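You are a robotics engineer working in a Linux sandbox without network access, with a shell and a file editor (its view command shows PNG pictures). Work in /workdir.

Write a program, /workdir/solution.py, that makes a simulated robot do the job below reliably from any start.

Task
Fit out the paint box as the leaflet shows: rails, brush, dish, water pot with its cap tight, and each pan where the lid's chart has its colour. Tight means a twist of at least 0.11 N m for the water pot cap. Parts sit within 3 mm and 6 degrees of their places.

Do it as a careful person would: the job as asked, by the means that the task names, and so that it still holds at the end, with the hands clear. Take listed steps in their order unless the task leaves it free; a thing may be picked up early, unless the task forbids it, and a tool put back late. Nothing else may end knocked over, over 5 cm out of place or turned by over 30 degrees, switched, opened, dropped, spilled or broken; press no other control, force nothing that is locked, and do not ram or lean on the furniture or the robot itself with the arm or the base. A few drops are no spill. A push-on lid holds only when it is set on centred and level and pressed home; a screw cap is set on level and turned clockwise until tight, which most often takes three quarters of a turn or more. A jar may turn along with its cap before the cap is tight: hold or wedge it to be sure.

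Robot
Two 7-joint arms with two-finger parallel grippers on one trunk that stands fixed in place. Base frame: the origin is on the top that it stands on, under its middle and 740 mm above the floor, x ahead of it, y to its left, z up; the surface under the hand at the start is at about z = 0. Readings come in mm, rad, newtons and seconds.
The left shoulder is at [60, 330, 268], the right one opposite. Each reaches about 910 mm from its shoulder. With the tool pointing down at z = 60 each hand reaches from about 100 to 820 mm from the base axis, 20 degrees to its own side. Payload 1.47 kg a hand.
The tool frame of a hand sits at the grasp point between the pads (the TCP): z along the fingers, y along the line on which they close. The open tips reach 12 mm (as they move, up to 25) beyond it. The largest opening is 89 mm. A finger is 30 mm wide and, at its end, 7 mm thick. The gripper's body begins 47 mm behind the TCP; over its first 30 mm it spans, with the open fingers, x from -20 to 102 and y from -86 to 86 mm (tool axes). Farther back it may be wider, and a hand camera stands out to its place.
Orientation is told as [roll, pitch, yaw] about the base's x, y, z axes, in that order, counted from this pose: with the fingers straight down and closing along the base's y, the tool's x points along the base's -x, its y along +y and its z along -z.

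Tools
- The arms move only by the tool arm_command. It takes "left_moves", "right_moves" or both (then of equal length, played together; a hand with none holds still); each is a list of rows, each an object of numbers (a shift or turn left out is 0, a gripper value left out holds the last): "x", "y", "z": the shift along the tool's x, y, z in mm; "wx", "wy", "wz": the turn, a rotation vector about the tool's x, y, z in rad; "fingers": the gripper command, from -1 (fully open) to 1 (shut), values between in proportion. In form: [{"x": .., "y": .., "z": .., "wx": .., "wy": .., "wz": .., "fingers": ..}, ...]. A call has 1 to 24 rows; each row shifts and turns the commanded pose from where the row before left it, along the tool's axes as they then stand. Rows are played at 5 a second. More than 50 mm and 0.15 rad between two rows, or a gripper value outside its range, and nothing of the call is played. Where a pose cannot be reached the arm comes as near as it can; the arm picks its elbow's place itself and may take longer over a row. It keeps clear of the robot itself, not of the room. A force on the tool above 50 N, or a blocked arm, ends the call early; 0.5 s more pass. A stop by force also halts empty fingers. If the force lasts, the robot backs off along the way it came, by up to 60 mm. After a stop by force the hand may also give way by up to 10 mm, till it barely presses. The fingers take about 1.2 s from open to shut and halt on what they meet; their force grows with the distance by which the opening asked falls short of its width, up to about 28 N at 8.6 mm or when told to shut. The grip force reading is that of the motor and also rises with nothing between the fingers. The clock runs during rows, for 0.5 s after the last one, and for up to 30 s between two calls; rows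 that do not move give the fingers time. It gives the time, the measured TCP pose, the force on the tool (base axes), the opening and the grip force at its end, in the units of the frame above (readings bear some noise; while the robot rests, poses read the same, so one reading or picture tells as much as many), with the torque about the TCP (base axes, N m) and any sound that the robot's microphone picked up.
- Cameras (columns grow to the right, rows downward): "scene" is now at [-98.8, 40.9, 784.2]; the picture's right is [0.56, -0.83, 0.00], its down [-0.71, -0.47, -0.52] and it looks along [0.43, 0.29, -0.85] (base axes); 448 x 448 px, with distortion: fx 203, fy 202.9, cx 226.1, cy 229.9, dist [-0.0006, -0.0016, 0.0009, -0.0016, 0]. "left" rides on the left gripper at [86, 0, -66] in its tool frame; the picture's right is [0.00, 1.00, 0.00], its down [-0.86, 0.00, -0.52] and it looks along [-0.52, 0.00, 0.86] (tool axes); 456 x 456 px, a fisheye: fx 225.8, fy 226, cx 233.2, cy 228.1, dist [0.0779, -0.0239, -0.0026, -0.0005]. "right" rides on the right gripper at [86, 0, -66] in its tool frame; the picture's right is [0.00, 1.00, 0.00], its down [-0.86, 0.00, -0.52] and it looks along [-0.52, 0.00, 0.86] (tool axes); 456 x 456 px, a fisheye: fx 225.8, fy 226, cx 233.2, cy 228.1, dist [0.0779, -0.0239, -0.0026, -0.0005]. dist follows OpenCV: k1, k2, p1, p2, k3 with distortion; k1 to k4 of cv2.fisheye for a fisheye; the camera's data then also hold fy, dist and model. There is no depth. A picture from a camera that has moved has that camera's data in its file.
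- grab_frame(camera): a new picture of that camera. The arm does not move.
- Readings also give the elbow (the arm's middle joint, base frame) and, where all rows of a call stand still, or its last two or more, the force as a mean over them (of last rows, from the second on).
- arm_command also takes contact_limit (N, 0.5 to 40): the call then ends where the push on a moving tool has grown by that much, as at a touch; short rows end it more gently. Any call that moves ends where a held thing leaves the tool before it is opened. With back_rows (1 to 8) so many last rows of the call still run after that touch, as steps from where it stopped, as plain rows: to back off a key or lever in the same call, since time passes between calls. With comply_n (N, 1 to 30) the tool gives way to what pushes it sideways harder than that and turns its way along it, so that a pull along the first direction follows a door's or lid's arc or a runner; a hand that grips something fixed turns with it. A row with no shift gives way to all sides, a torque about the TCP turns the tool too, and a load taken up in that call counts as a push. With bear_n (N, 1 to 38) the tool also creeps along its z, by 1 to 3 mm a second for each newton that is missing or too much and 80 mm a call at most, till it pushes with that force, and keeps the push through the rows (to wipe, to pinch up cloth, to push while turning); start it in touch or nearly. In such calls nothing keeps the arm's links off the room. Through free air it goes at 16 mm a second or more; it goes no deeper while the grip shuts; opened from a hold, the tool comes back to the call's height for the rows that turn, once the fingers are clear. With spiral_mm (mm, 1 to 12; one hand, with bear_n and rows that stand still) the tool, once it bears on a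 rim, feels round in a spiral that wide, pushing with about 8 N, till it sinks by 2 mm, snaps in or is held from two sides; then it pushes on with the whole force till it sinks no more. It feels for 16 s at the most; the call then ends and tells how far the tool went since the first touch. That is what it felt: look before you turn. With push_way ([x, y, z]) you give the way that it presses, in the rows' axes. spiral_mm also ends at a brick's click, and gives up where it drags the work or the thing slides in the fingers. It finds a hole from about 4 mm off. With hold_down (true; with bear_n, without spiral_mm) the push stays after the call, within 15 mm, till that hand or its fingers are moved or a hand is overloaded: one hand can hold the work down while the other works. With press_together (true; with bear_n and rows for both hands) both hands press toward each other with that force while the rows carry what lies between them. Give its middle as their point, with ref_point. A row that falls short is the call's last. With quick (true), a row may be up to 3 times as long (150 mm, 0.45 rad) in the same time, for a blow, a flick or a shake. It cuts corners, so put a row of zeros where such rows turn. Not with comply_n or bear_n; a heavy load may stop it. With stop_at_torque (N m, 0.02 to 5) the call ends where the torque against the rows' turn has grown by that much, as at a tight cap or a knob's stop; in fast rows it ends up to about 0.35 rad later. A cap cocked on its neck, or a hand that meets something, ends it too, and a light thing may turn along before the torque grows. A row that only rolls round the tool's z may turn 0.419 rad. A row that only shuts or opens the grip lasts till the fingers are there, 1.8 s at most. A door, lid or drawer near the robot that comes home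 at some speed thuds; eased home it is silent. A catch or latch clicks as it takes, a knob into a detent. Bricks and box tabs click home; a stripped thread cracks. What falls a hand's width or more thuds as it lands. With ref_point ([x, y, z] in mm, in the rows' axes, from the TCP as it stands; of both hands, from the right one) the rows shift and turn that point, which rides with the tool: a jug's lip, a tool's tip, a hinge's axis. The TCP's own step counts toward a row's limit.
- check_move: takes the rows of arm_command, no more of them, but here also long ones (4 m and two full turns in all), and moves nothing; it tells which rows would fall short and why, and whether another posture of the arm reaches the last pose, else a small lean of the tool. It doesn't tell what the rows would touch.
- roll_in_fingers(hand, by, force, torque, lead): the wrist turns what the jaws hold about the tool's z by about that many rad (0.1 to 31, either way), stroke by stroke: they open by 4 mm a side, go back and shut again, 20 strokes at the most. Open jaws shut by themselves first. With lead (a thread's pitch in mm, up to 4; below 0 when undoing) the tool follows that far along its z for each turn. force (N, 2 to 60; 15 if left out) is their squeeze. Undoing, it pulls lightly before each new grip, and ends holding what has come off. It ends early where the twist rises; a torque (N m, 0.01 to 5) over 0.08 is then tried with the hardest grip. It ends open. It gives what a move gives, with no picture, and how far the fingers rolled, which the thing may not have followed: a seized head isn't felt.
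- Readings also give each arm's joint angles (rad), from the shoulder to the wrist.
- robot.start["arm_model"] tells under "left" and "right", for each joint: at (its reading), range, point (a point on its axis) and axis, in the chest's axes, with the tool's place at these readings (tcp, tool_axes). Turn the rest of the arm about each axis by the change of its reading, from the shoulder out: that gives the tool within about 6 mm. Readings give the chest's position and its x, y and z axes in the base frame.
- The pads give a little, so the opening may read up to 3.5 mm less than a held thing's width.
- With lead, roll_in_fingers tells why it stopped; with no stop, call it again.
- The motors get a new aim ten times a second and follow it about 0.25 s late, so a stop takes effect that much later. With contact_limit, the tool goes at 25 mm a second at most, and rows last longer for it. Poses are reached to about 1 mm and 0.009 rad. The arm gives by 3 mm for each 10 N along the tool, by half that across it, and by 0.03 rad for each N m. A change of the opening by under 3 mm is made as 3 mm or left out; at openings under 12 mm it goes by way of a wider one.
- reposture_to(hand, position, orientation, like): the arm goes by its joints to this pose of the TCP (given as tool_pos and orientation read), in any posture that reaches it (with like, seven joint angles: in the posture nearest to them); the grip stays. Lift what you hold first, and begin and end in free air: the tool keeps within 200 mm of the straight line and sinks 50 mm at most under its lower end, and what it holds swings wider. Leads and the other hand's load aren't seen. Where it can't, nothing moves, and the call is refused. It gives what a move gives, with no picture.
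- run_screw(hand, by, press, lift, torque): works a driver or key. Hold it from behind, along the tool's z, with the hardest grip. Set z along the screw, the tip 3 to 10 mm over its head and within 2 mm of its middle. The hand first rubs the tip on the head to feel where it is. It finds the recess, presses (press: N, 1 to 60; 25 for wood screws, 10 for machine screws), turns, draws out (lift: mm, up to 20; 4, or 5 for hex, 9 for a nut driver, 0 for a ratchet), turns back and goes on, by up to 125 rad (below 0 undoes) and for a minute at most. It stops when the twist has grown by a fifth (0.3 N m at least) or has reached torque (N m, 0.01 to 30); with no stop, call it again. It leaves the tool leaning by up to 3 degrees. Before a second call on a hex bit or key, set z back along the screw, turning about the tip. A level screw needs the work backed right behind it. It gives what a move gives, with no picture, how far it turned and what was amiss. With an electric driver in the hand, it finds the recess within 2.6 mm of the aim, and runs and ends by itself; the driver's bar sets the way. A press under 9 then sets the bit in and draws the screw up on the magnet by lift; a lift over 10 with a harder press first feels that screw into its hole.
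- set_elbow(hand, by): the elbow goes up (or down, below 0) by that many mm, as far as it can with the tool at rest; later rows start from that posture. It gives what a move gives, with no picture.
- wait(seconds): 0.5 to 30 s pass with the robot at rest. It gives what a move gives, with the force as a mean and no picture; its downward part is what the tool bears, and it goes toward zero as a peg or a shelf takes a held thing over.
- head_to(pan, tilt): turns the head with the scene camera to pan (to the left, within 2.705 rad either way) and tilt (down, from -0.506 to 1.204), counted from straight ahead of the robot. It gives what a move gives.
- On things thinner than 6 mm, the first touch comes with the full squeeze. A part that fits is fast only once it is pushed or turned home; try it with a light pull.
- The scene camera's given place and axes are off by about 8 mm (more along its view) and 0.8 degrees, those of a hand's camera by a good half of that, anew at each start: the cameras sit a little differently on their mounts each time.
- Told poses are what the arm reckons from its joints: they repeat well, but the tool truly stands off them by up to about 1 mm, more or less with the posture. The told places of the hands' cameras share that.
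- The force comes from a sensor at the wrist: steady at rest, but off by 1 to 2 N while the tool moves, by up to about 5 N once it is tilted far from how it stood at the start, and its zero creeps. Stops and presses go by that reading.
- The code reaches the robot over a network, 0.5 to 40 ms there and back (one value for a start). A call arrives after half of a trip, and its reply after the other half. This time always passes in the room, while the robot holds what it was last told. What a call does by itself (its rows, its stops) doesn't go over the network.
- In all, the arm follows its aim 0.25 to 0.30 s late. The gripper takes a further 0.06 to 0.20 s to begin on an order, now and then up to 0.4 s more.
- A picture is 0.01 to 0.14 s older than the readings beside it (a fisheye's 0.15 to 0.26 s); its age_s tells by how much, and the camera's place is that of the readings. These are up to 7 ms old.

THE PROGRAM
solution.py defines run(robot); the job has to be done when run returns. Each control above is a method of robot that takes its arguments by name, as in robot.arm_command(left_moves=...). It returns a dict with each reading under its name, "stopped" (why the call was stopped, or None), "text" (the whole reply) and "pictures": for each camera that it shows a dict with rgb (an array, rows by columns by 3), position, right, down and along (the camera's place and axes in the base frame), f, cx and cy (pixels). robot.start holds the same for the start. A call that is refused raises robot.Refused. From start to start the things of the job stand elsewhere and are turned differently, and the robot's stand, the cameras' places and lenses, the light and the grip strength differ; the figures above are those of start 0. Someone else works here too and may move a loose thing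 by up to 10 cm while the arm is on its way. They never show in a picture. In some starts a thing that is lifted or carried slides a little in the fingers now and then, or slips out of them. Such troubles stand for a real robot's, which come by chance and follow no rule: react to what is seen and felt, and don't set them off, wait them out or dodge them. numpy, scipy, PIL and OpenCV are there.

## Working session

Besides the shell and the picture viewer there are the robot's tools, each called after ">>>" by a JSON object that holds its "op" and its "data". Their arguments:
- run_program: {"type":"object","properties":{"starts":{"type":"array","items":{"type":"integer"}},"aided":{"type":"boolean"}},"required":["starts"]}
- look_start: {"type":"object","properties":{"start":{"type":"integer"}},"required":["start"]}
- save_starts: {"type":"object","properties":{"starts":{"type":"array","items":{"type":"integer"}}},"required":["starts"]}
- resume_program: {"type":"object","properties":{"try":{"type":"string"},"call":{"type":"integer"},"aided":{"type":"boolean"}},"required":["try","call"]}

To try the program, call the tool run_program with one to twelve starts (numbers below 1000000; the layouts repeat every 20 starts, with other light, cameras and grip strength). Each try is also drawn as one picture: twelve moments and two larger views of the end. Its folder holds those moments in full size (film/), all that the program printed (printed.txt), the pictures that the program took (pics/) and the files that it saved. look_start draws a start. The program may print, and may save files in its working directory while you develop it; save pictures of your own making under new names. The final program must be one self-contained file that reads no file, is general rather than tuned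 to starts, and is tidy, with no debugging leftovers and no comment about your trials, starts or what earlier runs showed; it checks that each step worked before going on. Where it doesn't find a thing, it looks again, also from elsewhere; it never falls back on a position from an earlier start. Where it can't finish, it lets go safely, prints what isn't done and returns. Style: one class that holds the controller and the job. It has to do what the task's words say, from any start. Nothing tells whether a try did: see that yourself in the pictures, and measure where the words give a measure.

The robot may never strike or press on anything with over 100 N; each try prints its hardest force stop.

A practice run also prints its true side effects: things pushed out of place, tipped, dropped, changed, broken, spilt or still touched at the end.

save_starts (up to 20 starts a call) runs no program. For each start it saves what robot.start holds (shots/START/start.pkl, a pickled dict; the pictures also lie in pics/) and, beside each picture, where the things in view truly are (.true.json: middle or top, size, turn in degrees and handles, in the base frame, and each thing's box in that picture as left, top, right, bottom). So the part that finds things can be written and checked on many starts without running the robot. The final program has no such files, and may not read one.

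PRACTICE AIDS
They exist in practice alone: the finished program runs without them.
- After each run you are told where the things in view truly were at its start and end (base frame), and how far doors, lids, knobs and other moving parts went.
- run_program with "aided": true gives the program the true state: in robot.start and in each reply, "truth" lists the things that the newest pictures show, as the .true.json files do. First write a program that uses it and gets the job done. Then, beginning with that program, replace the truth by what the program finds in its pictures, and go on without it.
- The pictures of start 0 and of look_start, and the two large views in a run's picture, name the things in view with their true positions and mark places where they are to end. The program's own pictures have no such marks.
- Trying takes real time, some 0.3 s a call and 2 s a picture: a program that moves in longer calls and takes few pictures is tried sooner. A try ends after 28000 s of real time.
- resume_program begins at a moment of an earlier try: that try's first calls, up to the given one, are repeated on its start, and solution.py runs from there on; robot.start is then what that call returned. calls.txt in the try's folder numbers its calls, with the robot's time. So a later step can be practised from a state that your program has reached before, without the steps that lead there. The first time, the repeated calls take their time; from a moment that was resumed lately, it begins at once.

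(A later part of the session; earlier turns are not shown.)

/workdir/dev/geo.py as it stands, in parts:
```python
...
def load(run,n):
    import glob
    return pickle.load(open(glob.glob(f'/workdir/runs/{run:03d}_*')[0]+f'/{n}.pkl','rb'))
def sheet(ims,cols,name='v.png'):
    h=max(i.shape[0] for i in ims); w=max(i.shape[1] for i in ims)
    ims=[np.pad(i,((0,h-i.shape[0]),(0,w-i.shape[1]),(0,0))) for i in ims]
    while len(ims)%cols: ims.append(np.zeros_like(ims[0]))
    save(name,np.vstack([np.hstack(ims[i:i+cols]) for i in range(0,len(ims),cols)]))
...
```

```bash
cd /workdir; ls; ls dev runs; cat dev/base.py; cat dev/geo.py
```

```text
dev
pics
runs
shots
solution.py
start0
dev:
__pycache__
aided1.py
base.py
cal0.py
cal1.py
cal2.py
geo.py
kin.py
pr.sh

runs:
002_start1
003_start0
004_start0
005_start0
006_start0
007_start0
008_start17
009_start17
010_start17
011_start0
011_start17
012_start0
import numpy as np, pickle, math
from scipy.spatial.transform import Rotation as Rot
R0=np.diag([-1.,1.,-1.])
def ori(yaw=0,pitch=0,roll=0): return Rot.from_euler('xyz',[roll,pitch,yaw]).as_matrix()@R0
class B:
    def __init__(s,robot):
        s.r=robot; s.st=dict(robot.start); s.n=0; s.cmd={}
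        if 'left_tool_pos' not in s.st: s.upd(robot.wait(seconds=0.5))
        for h in('left','right'): s.cmd[h]=s.pose(h)
    def upd(s,r): s.st.update(r); return r
    def pose(s,h='left'):
        return np.array(s.st[h+'_tool_pos']),Rot.from_euler('xyz',s.st[h+'_orientation']).as_matrix()@R0
    def rows(s,h,wps,step=45,ang=0.14,start=None):
        p,R=start or s.pose(h); out=[]
        for P,Q in wps:
            P=np.array(P,float); rv=Rot.from_matrix(R.T@Q).as_rotvec()
            n=max(1,math.ceil(np.linalg.norm(P-p)/step),math.ceil(np.linalg.norm(rv)/ang))
            d=(P-p)/n; dR=Rot.from_rotvec(rv/n).as_matrix()
            for i in range(n):
                out.append(dict(zip(('x','y','z','wx','wy','wz'),map(float,[*(R.T@d),*(rv/n)])))); R=R@dR
            p=P
        return out
    def go(s,*wps,h='left',f=None,step=45,ang=0.14,**kw):
        rows=s.rows(h,wps,step,ang)
        if f is not None: rows[0]['fingers']=f
        for i in range(0,len(rows),24):
            r=s.upd(s.r.arm_command(**{h+'_moves':rows[i:i+24]},**kw))
            if r['stopped']: break
        s.say(r,h,wps[-1][0]); return r
    def say(s,r,h='left',tag=''):
        known=('clock','_tool_pos','_orientation','_contact_force','_ft_torque','_opening','_finger_force','_joint angles','_elbow','chest','head pan','joints allow')
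        extra=[l for l in r['text'].split('\n') if not any(k in l.split(':')[0] for k in known)]
        print(tag,'->',r.get('clock'),r.get(h+'_tool_pos'),r.get(h+'_orientation'),'F',r.get(h+'_contact_force'),'T',r.get(h+'_ft_torque'),'op',r.get(h+'_opening'),r.get(h+'_finger_force'),r['stopped'],extra)
    def check(s,*wps,h='left'):
        return s.r.check_move(**{h+'_moves':s.rows(h,wps,1000,1.6)})['text']
    def pic(s,name,cam='left'):
        r=s.r.grab_frame(camera=cam); p=dict(r['pictures'][cam]); p['truth']=r.get('truth')
        p['st']={k:v for k,v in s.st.items() if k not in('pictures','truth','text')}
        pickle.dump(p,open(name+'.pkl','wb')); return p
def F(w): return 1-2*w/88.8
D=math.radians
class C(B):
    def __init__(s,robot):
        import sys; sys.stdout=open('log.txt','w',buffering=1); super().__init__(robot)
    def say(s,r,h='left',tag=''):
        known=('clock','_tool_pos','_orientation','_contact_force','_ft_torque','_opening','_finger_force','_joint angles','_elbow','chest','head pan','joints allow','mean force')
        extra=[l.replace("the force on the tool changed by as much as was asked; the commanded pose now lies on the row's line, as far along as the tool got",'touch') for l in r['text'].split('\n') if not any(k in l.split(':')[0] for k in known)]
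        print(tag,'->',r.get('clock'),r.get(h+'_tool_pos'),r.get(h+'_orientation'),'F',r.get(h+'_contact_force'),'T',r.get(h+'_ft_torque'),'op',r.get(h+'_opening'),r.get(h+'_finger_force'),*extra)
    def raw(s,rows,tag=None,**k):
        r=s.upd(s.r.arm_command(left_moves=rows,**k)); p,R=s.cmd['left']
        for w in rows:
            p=p+R@[w.get(a,0) for a in 'xyz']; R=R@Rot.from_rotvec([w.get(a,0) for a in('wx','wy','wz')]).as_matrix()
        if r['stopped'] or 'bear_n' in k: p[2]=s.pose()[0][2]-.3*r['left_contact_force'][2]
        if 'spiral_mm' in k or 'comply_n' in k: p[:2]=s.pose()[0][:2]
        s.cmd['left']=(p,R)
        if tag: s.say(r,tag=tag)
        return r
    def mv(s,*wps,f=None,tag=None,step=45,**k):
        rows=s.rows('left',wps,step,start=s.cmd['left'])
        if f is not None: rows[0]['fingers']=f
        for i in range(0,len(rows),24): r=s.raw(rows[i:i+24],tag,**k)
        return r
    def over(s,x,y,z,yaw,f=None,tag='over',zt=95):
        p,R=s.cmd['left']; Q=ori(D(yaw)); w=[([p[0],p[1],max(p[2],zt)],R)]
        if (p[1]-330)*(y-330)<0 or abs(y-330)<50 or abs(p[1]-330)<50: w+=[([max(p[0],270),p[1],zt],R),([max(x,270),y,zt],Q)]
        s.mv(*w,([x,y,zt],Q))
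        if f is not None: s.raw([{'fingers':f}])
        return s.mv(([x,y,z],Q),tag=tag,step=20)
    def truth(s,name):
        print('   TRUE',[(t['centre'],t['yaw'],t['tilt'],t['foot_top_z']) for t in s.st.get('truth',[]) if name in t['name']])
    def begin(s):
        s.go(([400,-250,320],ori(0)),h='right'); s.go(([330,450,330],ori(D(-60))))
        s.upd(s.r.reposture_to(hand='left',position=[330,400,270],orientation=[0,0,D(-90)],like=[0.5,-0.4,-0.6,2.2,2.8,-1.4,-1.1]))
        s.cmd['left']=(np.array([330,400,270.]),ori(D(-90)))
import numpy as np, cv2, json, pickle
from scipy.spatial.transform import Rotation as Rot
def camR(p): return np.column_stack([p['right'],p['down'],p['along']]).astype(float)
def project(p,P):
    P=np.asarray(P,float); q=(P-np.asarray(p['position']))@camR(p)
    k=np.asarray(p['dist'])
    if p['model']=='fisheye':
        r=np.hypot(q[...,0],q[...,1])+1e-9; th=np.arctan2(r,q[...,2]); t2=th*th
        d=th*(1+t2*(k[0]+t2*(k[1]+t2*(k[2]+t2*k[3]))))/r
        x,y=q[...,0]*d,q[...,1]*d
    else:
        x,y=q[...,0]/q[...,2],q[...,1]/q[...,2]
    return np.stack([p['cx']+p['f']*x,p['cy']+p['fy']*y],-1)
def ray(p,uv):
    uv=np.asarray(uv,float); x=(uv[...,0]-p['cx'])/p['f']; y=(uv[...,1]-p['cy'])/p['fy']; k=np.asarray(p['dist'])
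    if p['model']=='fisheye':
        d=np.hypot(x,y)+1e-9; th=d.copy()
        for _ in range(20):
            t2=th*th; th=d/(1+t2*(k[0]+t2*(k[1]+t2*(k[2]+t2*k[3]))))
        v=np.stack([x/d*np.sin(th),y/d*np.sin(th),np.cos(th)],-1)
    else:
        v=np.stack([x,y,np.ones_like(x)],-1); v/=np.linalg.norm(v,axis=-1,keepdims=True)
    return v@camR(p).T
def onz(p,uv,z):
    r=ray(p,uv); o=np.asarray(p['position']); return o+r*((z-o[2])/r[...,2])[...,None]
def tri(obs):
    A=np.zeros((3,3));b=np.zeros(3)
    for p,uv in obs:
        r=ray(p,uv);M=np.eye(3)-np.outer(r,r);A+=M;b+=M@np.asarray(p['position'])
    return np.linalg.solve(A,b)
def ortho(p,x0,x1,y0,y1,z,res):
    # picture up = +x, picture left = +y
    xs=np.arange(x1,x0,-res); ys=np.arange(y1,y0,-res)
    X,Y=np.meshgrid(xs,ys,indexing='ij')
    uv=project(p,np.stack([X,Y,np.full_like(X,z)],-1)).astype(np.float32)
    return cv2.remap(p['rgb'],uv[...,0],uv[...,1],cv2.INTER_CUBIC)
def save(n,im): cv2.imwrite('/workdir/pics/'+n,np.ascontiguousarray(im[...,::-1]) if im.ndim==3 else im)
def load(run,n):
    import glob
    return pickle.load(open(glob.glob(f'/workdir/runs/{run:03d}_*')[0]+f'/{n}.pkl','rb'))
def sheet(ims,cols,name='v.png'):
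    h=max(i.shape[0] for i in ims); w=max(i.shape[1] for i in ims)
    ims=[np.pad(i,((0,h-i.shape[0]),(0,w-i.shape[1]),(0,0))) for i in ims]
    while len(ims)%cols: ims.append(np.zeros_like(ims[0]))
    save(name,np.vstack([np.hstack(ims[i:i+cols]) for i in range(0,len(ims),cols)]))
def zoom(im,k): return cv2.resize(im,None,fx=k,fy=k,interpolation=cv2.INTER_CUBIC)
def gam(im,g=0.6): return (255*(im/255.)**g).astype(np.uint8)
```

```bash
cd /workdir; cat dev/kin.py; cat dev/aided1.py; cat solution.py; cat dev/pr.sh
```

```text
import numpy as np, pickle
from scipy.spatial.transform import Rotation as Rot
from scipy.optimize import least_squares
M=pickle.load(open('/workdir/shots/0/start.pkl','rb'))['arm_model']
def fk(q,h='left'):
    m=M[h]; R=np.eye(3); t=np.array([0,0,268.]); pts=[]
    for i in range(7):
        a=np.array(m['axis'][i]); a/=np.linalg.norm(a); p=np.array(m['point'][i]); pts.append(R@p+t)
        Q=Rot.from_rotvec(a*(q[i]-m['at'][i])).as_matrix()
        t=t+R@(p-Q@p); R=R@Q
    return R@np.array(m['tcp'])+t, R@np.array(m['tool_axes']).T, np.array(pts)
def ik(P,Q,q0,extra,h='left'):
    def f(q):
        p,R,pts=fk(q,h)
        return np.r_[(p-P)/100,Rot.from_matrix(R@Q.T).as_rotvec(),extra(q,pts)]
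    r=least_squares(f,q0); return r.x,np.abs(r.fun).max()
def swivel(pts):
    s,e,w=pts[0],pts[3],pts[5]; u=(w-s)/np.linalg.norm(w-s); side=np.cross([0,0,1],u); side/=np.linalg.norm(side); up=np.cross(u,side)
    return np.arctan2((e-s)@side,(e-s)@up)
def posture(P,Q,sw=0.5):
    az=np.arctan2(P[1]-330,P[0]-60); yaw=np.arctan2(-Q[1,0],-Q[0,0])
    q7=(yaw-az+.7+np.pi)%(2*np.pi)-np.pi
    return ik(np.array(P,float),Q,[-az-1.5,.5,1.6,2.4,2.5,-.9,q7],lambda q,pts:[swivel(pts)-sw])
def other(q): return np.array([q[0]+np.pi,-q[1],q[2]-np.pi,*q[3:]])
def posture(P,Q,sw=0.5):
    az=np.arctan2(P[1]-330,P[0]-60); yaw=np.arctan2(-Q[1,0],-Q[0,0])
    q7=(yaw-az-.7+np.pi)%(2*np.pi)-np.pi
    return ik(np.array(P,float),Q,[-az+1.5,.5,-1.6,2.4,-2.5,-.9,q7],lambda q,pts:[swivel(pts)+sw])
WAY=np.array([[.9,-.1,-1.1,1.9,-.1,1.25,1.5],[2.3,.6,-2.6,2.3,.3,1.3,1],[2.3,.85,-2.6,2.75,-1.2,.2,.8]])
import sys,time; sys.path.insert(0,'/workdir/dev')
from base import *
from kin import posture,fk
def run(robot):
    b=C(robot); t0=time.time()
    def rep(P,yaw,tag=None):
        q=posture(P,ori(yaw),.6)[0]; t=time.time(); c=b.st['clock']; q0=np.array(b.st['left_joint angles'])
        r=b.upd(robot.reposture_to(hand='left',position=list(map(float,P)),orientation=[0,0,float(yaw)],like=q.tolist())); b.cmd['left']=(np.array(P,float),ori(yaw))
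        if tag: print('rep',round(time.time()-t,1),round(r['clock']-c,1),'drift',np.abs(q0-q).max().round(2),np.abs(r['left_joint angles']-q).max().round(2),np.round(b.pose()[0]-P,1))
    def T(name): return [t for t in b.st['truth'] if name in t['name']]
    b.go(([400,-250,320],ori(0)),h='right'); b.go(([330,450,330],ori(D(-30))))
    a=np.array(b.st['left_joint angles']); g=posture([330,400,260],ori(0),.6)[0]
    for q in np.array([[-1.5,-.1,1.3,1.9,.1,1.25,2.2],[-2.6,.6,2.6,2.3,-.3,1.3,2.2],[-2.6,.85,2.6,2.75,1.2,.2,1.2]]):
        p,R,_=fk(q)
        r=b.upd(robot.reposture_to(hand='left',position=p.tolist(),orientation=Rot.from_matrix(R@R0).as_euler('xyz').tolist(),like=q.tolist())); print(r['clock'],np.round(r['left_joint angles']-q,2))
    for i,(P,yaw) in enumerate([([330,400,260],0),([320,620,190],0),([320,160,190],0),([350,400,130],0),([330,420,130],80),([300,370,130],-90),([270,390,130],-170),([350,420,80],-90),([240,350,80],-90)]):
        rep(P,D(yaw)); b.pic(f'c{i}')
    def job(name,src,z,w,dst,zd,yaw=-90,push=10,dy=0):
        print('==',name); n=name.split()[-1 if 'water' in name else 0]+(str(src[1]) if name=='rail' else '')
        b.over(*src,95,yaw,F(w+12),tag=None); rep([*src,z+28],D(yaw),1); b.pic(n+'_hover')
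        t=min(T(name),key=lambda t:np.hypot(*(np.array(t['centre'][:2])-src)))
        if np.hypot(*(np.array(t['centre'][:2])-src))>3: print('MOVED',t); return
        b.mv(([src[0],src[1]+dy,z],ori(D(yaw))),step=15)
        b.raw([{'fingers':1}]); b.pic(n+'_grip')
        r=b.over(*dst,95,yaw,tag=None); rep([*dst,zd+28],D(yaw),1); b.pic(n+'_above'); b.truth(name)
        if b.st['left_opening']<w-4: print('LOST'); return
        b.mv(([*dst,zd+9],ori(D(yaw))),step=10)
        b.raw([{'z':2}]*7,'down',contact_limit=3)
        for rad in (.9,1.5,2.2):
            if b.pose()[0][2]<zd+1.5: break
            b.raw([{}]*3,'bear',bear_n=8); b.truth(name)
            a=np.arange(11)*np.pi/5; pts=np.vstack([[0,0],rad*np.c_[np.cos(a),np.sin(a)],[0,0]])
            b.raw([{'x':float(x),'y':float(y)} for x,y in np.diff(pts,axis=0)],f'wiggle {rad}',bear_n=3)
            if name=='cap': break
        b.raw([{}]*3,'press',bear_n=push); b.truth(name)
        if name=='cap':
            b.pic('cap_on')
            for k in range(6):
                r=b.raw([{'wz':.13}]*4,'turn',bear_n=5,stop_at_torque=.15); b.truth(name)
                if r['stopped'] or abs(r['left_joint angles'][6])>2.6: break
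            b.say(b.upd(robot.roll_in_fingers(hand='left',by=12,force=15,torque=0.16,lead=2.5)),tag='roll'); b.cmd['left']=b.pose()
        else: b.raw([{'fingers':F(w+4)}],'open' if w!=30 else None)
        b.raw([{'z':-14}]*2); b.pic(n+'_after'); b.truth(name)
    job('rail',(328,630),42,36,(258,423.5),46)
    job('rail',(328,150),42,36,(198,423.5),46)
    job('brush',(400,630),44,11,(228,428.5),54,dy=5)
    S={'yellow p':(255,590),'orange':(190,100),'red p':(190,620),'pink':(255,130),'purple':(190,220),'blue':(255,650),'teal':(190,160),'green':(190,560),'brown':(255,190),'black':(190,680)}
    for i in (4,3,2,1,0,9,8,7,6,5):
        n=list(S)[i]; job(n,S[n],40.5,19 if i==9 else 30,(258-60*(i//5),477.5-27*(i%5)),54.5,-180 if i==9 else -90) if i!=9 else None
    job('dish',(405,75),41,50,(199,316),45,-180)
    job('square water',(405,200),43,40,(257,316),47)
    job('cap',(405,140),36.5,30,(257,316),64)
    b.over(230,380,110,-90,f=-1); b.pic('end'); print('real',time.time()-t0)
import sys,time,re; sys.path.insert(0,'/workdir/dev')
from base import *
from kin import *
def run(robot):
    b=C(robot)
    b.go(([400,-250,320],ori(0)),h='right'); b.go(([330,450,330],ori(D(-30))))
    for q in WAY:
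        p,R,_=fk(q); b.upd(robot.reposture_to(hand='left',position=p.tolist(),orientation=Rot.from_matrix(R@R0).as_euler('xyz').tolist(),like=q.tolist()))
    b.raw([{'fingers':F(50)}])
    for sw in (.5,.3,.6):
        P=[290,400,150 if sw!=.5 else 260]; q=posture(P,ori(D(100)),sw)[0]
        r=b.upd(robot.reposture_to(hand='left',position=P,orientation=[0,0,D(100)],like=q.tolist())); print('SW',sw,r['left_joint angles'])
        if sw==.5: continue
        for n,(x,y,yaw) in {'railF':(198,423,90),'F4':(198,396,90),'F4b':(198,396,180),'F5':(198,369,180),'dish':(199,316,180),'purple':(190,220,90)}.items():
            out=[]
            for z in (110,80,50):
                t=b.check(([280,y,z],ori(D(yaw))),*[([x+d,y,z],ori(D(yaw))) for d in range(12,-30,-3)])
                out.append('ok' if 'every' in t else str(12-3*(int(re.search(r'\(row (\d+)',t).group(1))-3))+('b' if 'body' in t else 'j'))
            print(n,out)
#!/bin/bash
d=${1:-$(ls -d /workdir/runs/*/ | tail -1)}
sed 's/, /,/g; s/ (left hand)//' $d/log.txt | cut -c1-${2:-400}
```

```bash
cd /workdir; cat dev/cal1.py; cat dev/cal2.py
```

```text
import sys; sys.path.insert(0,'/workdir/dev')
from cal0 import *
def coarse(p):
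    im=ortho(p,290,445,320,520,11,0.5).min(2).astype(np.float32)
    im=np.log(im+20)
    t=np.ones((180,276),np.float32)
    for r in range(2):
        for k in range(5):
            cy=90+(r-.5)*100; cx=138+(k-2)*54.6
            t[int(cy-33):int(cy+33),int(cx-22):int(cx+22)]=0
    s=cv2.matchTemplate(im,t,cv2.TM_CCOEFF_NORMED); _,v,_,(j,i)=cv2.minMaxLoc(s)
    return 445-(i+90)*.5,520-(j+138)*.5
def observe(p,lin):
    c=np.array([*coarse(p),11,0,27.3,50,33,22.])
    for w in (2,1.5,1.2):
        P,T=chart(c); e,n,ok=edges(p,P,T,w,lin)
        c=least_squares(lambda v:((project(p,chart(np.r_[v[:2],11,v[2:]])[0])-e)*n).sum(1)[ok],np.delete(c,2),loss='soft_l1',f_scale=.3).x; c=np.insert(c,2,11)
    return e,n,ok
def calib(pics,nm,lin=False,zc=11.):
    m=np.zeros(nm); c=np.array([363,425,11,0,27,50,32,22.])
    obs=[observe(p,lin) for p in pics]
    for it in range(2):
        def f(v,split=False):
            P,_=chart(v[nm:]); r=[(((project(corr(p,v[:nm]),P)-e)*n).sum(1))[ok] for p,(e,n,ok) in zip(pics,obs)]
            return r if split else np.concatenate(r+[[0 if zc is None else (v[nm+2]-zc)*10]])
        r=least_squares(f,np.r_[m,c],loss='soft_l1',f_scale=.3,x_scale='jac'); m,c=r.x[:nm],r.x[nm:]
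        res=f(r.x,True)
        P,T=chart(c); obs=[edges(corr(p,m),P,T,1.5,lin) for p in pics]
    print(m[:3],m[3:6]*1000,m[6:],c,round(np.median(np.abs(r.fun))*1.48,3),[round(float(np.median(np.abs(x))*1.48),2) for x in res])
    out=[]
    for p,(e,n,ok) in zip(pics,obs):
        r=least_squares(lambda v:((project(corr(p,m),chart(c+np.r_[v,0,0,0,0])[0])-e)*n).sum(1)[ok],np.zeros(4),loss='soft_l1',f_scale=.3); out.append([*r.x*[1,1,1,1000],np.median(np.abs(r.fun))*1.48])
    print(np.round(np.array(out).T,2))
    return m,c
def fromtool(p):
    q=dict(p); R=Rot.from_euler('xyz',p['st']['left_orientation']).as_matrix()@R0
    q['position']=p['st']['left_tool_pos']+R@[86.3,0,-65.8]; q['right']=R@[0,1,0]; q['along']=R@[-.5174,0,.85574]; q['down']=np.cross(q['along'],q['right']); return q
if __name__=='__main__':
    pics=[load(5,f'c{i}') for i in range(9)]
    m,c=calib(pics,6); np.save('/tmp/m0.npy',m); calib(pics,10); calib(pics,6,True); calib([fromtool(p) for p in pics],6)
import sys; sys.path.insert(0,'/workdir/dev')
from cal1 import *
def rectn(cx,cy,z,a,b,step=4,trim=3):
    P=[];N=[]
    for s in(-1,1):
        t=np.linspace(-1,1,step[1])*(b/2-trim); P+=[[cx+s*a/2,cy+u,z] for u in t]; N+=[[s,0,0]]*len(t)
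        t=np.linspace(-1,1,step[0])*(a/2-trim); P+=[[cx+u,cy+s*b/2,z] for u in t]; N+=[[0,s,0]]*len(t)
    return np.array(P,float),np.array(N,float)
def edge2(p,P,N,w,kind):
    uv=project(p,P); T=np.cross(N,[0,0,1]); t=project(p,P+T*.5)-uv; t/=np.linalg.norm(t,axis=1,keepdims=True); n=np.c_[-t[:,1],t[:,0]]
    n*=np.sign(((project(p,P+N*.5)-uv)*n).sum(1))[:,None]
    s=np.arange(-w-2,w+2.01,.25); g=uv[:,None]+s[None,:,None]*n[:,None]
    im=p['rgb'].astype(np.float32); im=im.min(2) if kind=='ridge' else im.mean(2)
    prof=map_coordinates(im,[g[...,1],g[...,0]],order=1,mode='nearest')
    d=-gaussian_filter1d(prof,3,axis=1,order=2)*16 if kind=='ridge' else gaussian_filter1d(prof,3,axis=1,order=1)*4*kind
    i=d[:,8:-8].argmax(1)+8; r=np.arange(len(i)); a,b,c=d[r,i-1],d[r,i],d[r,i+1]
    ok=(b>=a)&(b>=c)&(b>4)&(np.hypot(*(uv-[233,228]).T)<245)&(uv.min(1)>4)&(uv.max(1)<451)&((uv[:,1]<262)|((p['st']['left_opening']>80)&(abs(uv[:,0]-233)<62)&(uv[:,1]<345)))
    off=s[i]+.25*.5*(a-c)/(a-2*b+c-1e-9)
    return uv+off[:,None]*n,n,ok
PANS=[(255,590),(190,100),(190,620),(255,130),(190,220),(255,650),(190,160),(190,560),(255,190),(190,680)]
def cat(L): return np.vstack([l[0] for l in L]),np.vstack([l[1] for l in L])
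def feats(g):
    return {'chart':(*cat([rectn(g['cx']+(r-.5)*g['gap'],g['cy']+(k-2)*g['pitch'],g['cz'],g['a'],g['b'],(4,3)) for r in range(2) for k in range(5)]),1,0),
     'pans':(*cat([rectn(x,y,21,g['pa'],g['pb'],(5,3)) for x,y in PANS]),'ridge',0),
     'slots':(*cat([rectn(328,y+(k-2)*g['sp'],23,g['sa'],g['sb'],(5,3)) for y in(630,150) for k in range(5)]),1,5),
     'pock':(*cat([rectn(g['rx1'],g['ry'],g['tz'],g['ra'],g['rb'],(6,16)),rectn(g['rx2'],g['ry'],g['tz'],g['ra'],g['rb'],(6,16)),rectn(g['px'],g['py'],g['tz'],g['qa'],g['qa'],(6,6)),rectn(g['dx'],g['dy'],g['tz'],g['qa'],g['qa']+10,(6,6))]),1,4)}
G0=dict(cx=364.2,cy=423.4,cz=15,gap=49.2,pitch=27,a=32.4,b=21.5,pa=29,pb=18,sp=27,sa=31,sb=20,rx1=258,rx2=198,ry=423.4,tz=15,ra=37,rb=140,px=256,py=317,qa=41,dx=200,dy=317)
def bundle(pics,m,nm,g=G0):
    g=dict(g); K=list(g); m=np.r_[m,np.zeros(nm-len(m))]
    for w in (2.5,2,1.5,1.25):
        F=feats(g); obs=[]
        for p in pics:
            q=corr(p,m); o=[]
            for name,(P,N,kind,depth) in F.items():
                e,n,ok=edge2(q,P,N,w,kind)
                if depth: ok&=((project(q,P)-project(q,P-[0,0,depth]))*n).sum(1)>1.6
                ok&=np.linalg.norm(P-q['position'],axis=1)<(330 if name!='chart' else 400)
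                ok&=(q['position']-P)[:,2]/np.linalg.norm(P-q['position'],axis=1)>.6
                o.append((e,n,ok))
            obs.append([np.concatenate(x) for x in zip(*o)])
        def f(v):
            P=np.vstack([x[0] for x in feats(dict(zip(K,v[nm:]))).values()])
            return np.concatenate([((project(corr(p,v[:nm]),P[ok])-e[ok])*n[ok]).sum(1) for p,(e,n,ok) in zip(pics,obs)]+[(v[nm:]-list(G0.values()))*.05])
        r=least_squares(f,np.r_[m,list(g.values())],loss='soft_l1',f_scale=.3,x_scale='jac',max_nfev=15); m=r.x[:nm]; g=dict(zip(K,r.x[nm:]))
    print(m[:3],m[3:6]*1000,m[6:],len(r.fun),round(np.median(np.abs(r.fun))*1.48,3)); print({k:round(float(v),2) for k,v in g.items()})
    return m,g
if __name__=='__main__':
    pics=[load(5,n) for n in [f'c{i}' for i in range(11)]+['yellow','rail','brush','pot','cap','dish','orange','purple']]
    m=np.load('/tmp/m0.npy'); m[:3]+=4*np.array([0,.517,-.856])
    m,g=bundle(pics,m,6); m,g=bundle(pics,m,10,g); np.save('/tmp/m0b.npy',m)
```

View /workdir/start0/pics/000_scene.png

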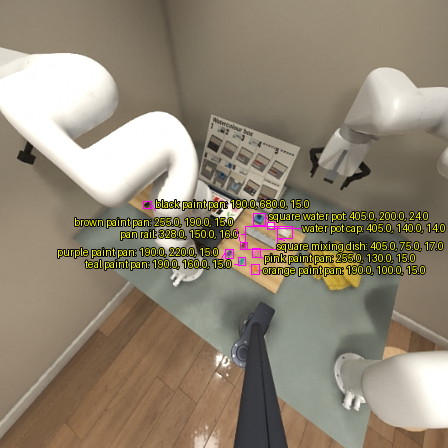

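```bash
cd /workdir; cat dev/cal0.py; ls shots/0 shots/0/pics; python3 -c "
import json
t=json.load(open('shots/0/pics/000_scene.true.json'))
print(type(t))
for x in (t if isinstance(t,list) else t['things']): print(x)
" | cut -c1-330; ls runs/005_start0 runs/010_start17
```

```text
import sys; sys.path.insert(0,'/workdir/dev')
from geo import *
from base import R0
from scipy.optimize import least_squares
from scipy.ndimage import map_coordinates, gaussian_filter1d
np.set_printoptions(precision=3,suppress=True,linewidth=200)
def corr(p,m):
    q=dict(p); R=camR(p); q['position']=p['position']+R@m[:3]; R=R@Rot.from_rotvec(m[3:6]).as_matrix()
    q['right'],q['down'],q['along']=R.T
    if len(m)>6: q['f']=p['f']*(1+m[6]); q['fy']=p['fy']*(1+m[6]); q['cx']=p['cx']+m[7]; q['cy']=p['cy']+m[8]; q['dist']=p['dist']+np.array([m[9],0,0,0])
    return q
def rect(cx,cy,z,a,b,n=5,fr=.7):
    t=np.linspace(-fr,fr,n); P=[];N=[]
    for s in(-1,1):
        P+=[[cx+s*a/2,cy+u*b/2,z] for u in t]; N+=[[0,1,0]]*n
        P+=[[cx+u*a/2,cy+s*b/2,z] for u in t]; N+=[[1,0,0]]*n
    return np.array(P),np.array(N,float)
def edges(p,P,T,w,lin=False):
    uv=project(p,P); t=project(p,P+T*.5)-uv; t/=np.linalg.norm(t,axis=1,keepdims=True); n=np.c_[-t[:,1],t[:,0]]
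    s=np.arange(-w-2,w+2.01,.25); g=uv[:,None]+s[None,:,None]*n[:,None]
    im=p['rgb'].astype(np.float32)
    if lin: im=255*(im/255)**2.2
    prof=np.stack([map_coordinates(im[...,c],[g[...,1],g[...,0]],order=1,mode='nearest') for c in range(3)],-1)
    d=np.linalg.norm(gaussian_filter1d(prof,3,axis=1,order=1),axis=-1)*4
    i=d[:,8:-8].argmax(1)+8; r=np.arange(len(i)); a,b,c=d[r,i-1],d[r,i],d[r,i+1]
    ok=(b>=a)&(b>=c)&(b>4)&(np.hypot(*(uv-228).T)<235)&(uv.min(1)>4)&(uv.max(1)<451)&(uv[:,1]<262)
    off=s[i]+.25*.5*(a-c)/(a-2*b+c-1e-9)
    return uv+off[:,None]*n,n,ok
def chart(c):
    x,y,z,yaw,pitch,gap,a,b=c
    L=[rect((r-.5)*gap,(k-2)*pitch,0,a,b) for r in range(2) for k in range(5)]
    R=Rot.from_euler('z',yaw).as_matrix()
    return np.vstack([l[0] for l in L])@R.T+[x,y,z],np.vstack([l[1] for l in L])@R.T
def calib(pics,nm,lin=False):
    m=np.zeros(nm); c=np.array([363,425,11,0,27,50,32,22.])
    for w in (3.5,3,2,1.5,1.5):
        P,T=chart(c); obs=[edges(corr(p,m),P,T,w,lin) for p in pics]
        def f(v,split=False):
            P,_=chart(v[nm:]); r=[(((project(corr(p,v[:nm]),P)-e)*n).sum(1))[ok] for p,(e,n,ok) in zip(pics,obs)]
            return r if split else np.concatenate(r)
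        r=least_squares(f,np.r_[m,c],loss='soft_l1',f_scale=.3,x_scale='jac'); m,c=r.x[:nm],r.x[nm:]
    print(m[:3],m[3:6]*1000,m[6:],c,np.median(np.abs(r.fun))*1.48,[(len(x),round(float(np.median(np.abs(x))*1.48),2)) for x in f(r.x,True)])
    return m,c
if __name__=='__main__':
    pics=[load(5,f'c{i}') for i in range(11)]
    for p in pics:
        R=Rot.from_euler('xyz',p['st']['left_orientation']).as_matrix()@R0
        print(R.T@(p['position']-p['st']['left_tool_pos']),R.T@p['along'],R.T@p['right'])
    calib(pics,6); calib(pics,10); calib(pics,6,True); calib(pics,10,True)
shots/0:
pics
start.pkl

shots/0/pics:
000_left.json
000_left.png
000_left.true.json
000_right.json
000_right.png
000_right.true.json
000_scene.json
000_scene.png
000_scene.true.json
<class 'dict'>
{'name': 'pan rail', 'centre': [328.0, 630.0, 16.0], 'size': [139.0, 36.0, 14.0], 'yaw': -90.0, 'tilt': 0, 'foot_top_z': [9.0, 23.0]}
{'name': 'pan rail', 'centre': [328.0, 150.0, 16.0], 'size': [139.0, 36.0, 14.0], 'yaw': -90.0, 'tilt': 0, 'foot_top_z': [9.0, 23.0], 'box': [245, 226, 277, 249]}
{'name': 'yellow paint pan', 'centre': [255.0, 590.0, 15.0], 'size': [19.0, 30.0, 12.0], 'yaw': -90.0, 'tilt': 0, 'foot_top_z': [9.0, 21.0]}
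{'name': 'orange paint pan', 'centre': [190.0, 100.0, 15.0], 'size': [19.0, 30.0, 12.0], 'yaw': -90.0, 'tilt': 0, 'foot_top_z': [9.0, 21.0], 'box': [251, 264, 259, 274]}
{'name': 'red paint pan', 'centre': [190.0, 620.0, 15.0], 'size': [19.0, 30.0, 12.0], 'yaw': -90.0, 'tilt': 0, 'foot_top_z': [9.0, 21.0]}
{'name': 'pink paint pan', 'centre': [255.0, 130.0, 15.0], 'size': [19.0, 30.0, 12.0], 'yaw': -90.0, 'tilt': 0, 'foot_top_z': [9.0, 21.0], 'box': [252, 248, 260, 257]}
{'name': 'purple paint pan', 'centre': [190.0, 220.0, 15.0], 'size': [19.0, 30.0, 12.0], 'yaw': -90.0, 'tilt': 0, 'foot_top_z': [9.0, 21.0], 'box': [225, 249, 233, 258]}
{'name': 'blue paint pan', 'centre': [255.0, 650.0, 15.0], 'size': [19.0, 30.0, 12.0], 'yaw': -90.0, 'tilt': 0, 'foot_top_z': [9.0, 21.0]}
{'name': 'teal paint pan', 'centre': [190.0, 160.0, 15.0], 'size': [19.0, 30.0, 12.0], 'yaw': -90.0, 'tilt': 0, 'foot_top_z': [9.0, 21.0], 'box': [238, 257, 245, 265]}
{'name': 'green paint pan', 'centre': [190.0, 560.0, 15.0], 'size': [19.0, 30.0, 12.0], 'yaw': -90.0, 'tilt': 0, 'foot_top_z': [9.0, 21.0]}
{'name': 'brown paint pan', 'centre': [255.0, 190.0, 15.0], 'size': [19.0, 30.0, 12.0], 'yaw': -90.0, 'tilt': 0, 'foot_top_z': [9.0, 21.0], 'box': [240, 242, 247, 249]}
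{'name': 'black paint pan', 'centre': [190.0, 680.0, 15.0], 'size': [19.0, 30.0, 12.0], 'yaw': -90.0, 'tilt': 0, 'foot_top_z': [9.0, 21.0], 'box': [143, 201, 151, 208]}
{'name': 'red travel brush', 'centre': [400.0, 630.0, 23.0], 'size': [130.0, 11.0, 11.0], 'yaw': -90.0, 'tilt': 0, 'foot_top_z': [17.0, 28.0]}
{'name': 'square mixing dish', 'centre': [405.0, 75.0, 17.0], 'size': [50.0, 40.0, 15.0], 'yaw': -90.0, 'tilt': 0, 'foot_top_z': [9.0, 24.0], 'box': [277, 226, 292, 238]}
{'name': 'square water pot', 'centre': [405.0, 200.0, 24.0], 'size': [40.0, 40.0, 29.0], 'yaw': -90.0, 'tilt': 0, 'foot_top_z': [9.0, 38.0], 'box': [253, 213, 265, 225]}
{'name': 'water pot cap', 'centre': [405.0, 140.0, 14.0], 'size': [30.0, 30.0, 10.0], 'yaw': -90.0, 'tilt': 0, 'foot_top_z': [9.0, 19.0], 'box': [267, 222, 274, 229]}
runs/005_start0:
brush.pkl
c0.pkl
c1.pkl
c10.pkl
c2.pkl
c3.pkl
c4.pkl
c5.pkl
c6.pkl
c7.pkl
c8.pkl
c9.pkl
calls.txt
cap.pkl
dish.pkl
film
film.png
orange.pkl
pics
pot.pkl
printed.txt
purple.pkl
rail.pkl
solution.py
yellow.pkl

runs/010_start17:
c0.pkl
c1.pkl
c2.pkl
c3.pkl
c4.pkl
c5.pkl
c6.pkl
c7.pkl
c8.pkl
calls.txt
film
film.png
log.txt
pics
printed.txt
rail150_grip.pkl
rail150_hover.pkl
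rail630_above.pkl
rail630_after.pkl
rail630_grip.pkl
rail630_hover.pkl
solution.py
```

```bash
cd /workdir/dev; python3 -c "
from geo import *
ps=[load(5,f'c{i}') for i in range(11)]+[load(7,'end')]
for p in ps: print(p['st']['left_tool_pos'],p['st']['left_orientation'], p.get('age_s'))
print({k:(v if k not in('rgb','truth','st') else '') for k,v in ps[0].items()})
sheet([p['rgb'] for p in ps],4)
"
```

```text
[330.3, 400.3, 270.2] [-0.001, 0.0, -1.571] 0.248
[299.7, 399.3, 200.1] [-0.001, 0.0, -1.571] 0.243
[300.1, 400.3, 199.9] [0.004, 0.0, -2.615] 0.244
[329.4, 400.0, 199.8] [0.009, -0.002, 0.0] 0.222
[329.8, 399.7, 199.8] [-0.002, 0.004, 1.567] 0.227
[329.5, 399.9, 129.8] [0.0, 0.004, 0.009] 0.231
[351.1, 419.6, 111.0] [0.007, 0.0, -1.576] 0.226
[229.6, 420.0, 110.3] [-0.007, 0.002, -1.569] 0.223
[229.5, 340.3, 110.0] [-0.002, -0.002, -1.571] 0.251
[230.1, 420.2, 75.5] [0.003, 0.0, -1.571] 0.247
[239.7, 319.6, 74.6] [0.003, 0.0, -1.571] 0.244
[229.1, 400.2, 110.0] [0.002, 0.0, -1.572] 0.241
{'position': array([330.7, 486.5, 335.8]), 'right': array([ 1.0e+00,  9.0e-04, -1.9e-03]), 'down': array([ 0.0017, -0.8557,  0.5176]), 'along': array([-0.0011, -0.5176, -0.8557]), 'f': 225.8, 'cx': 233.2, 'cy': 228.1, 'fy': 226.0, 'dist': array([ 0.0779, -0.0239, -0.0026, -0.0005]), 'model': 'fisheye', 'age_s': 0.248, 'rgb': '', 'truth': '', 'st': ''}
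```

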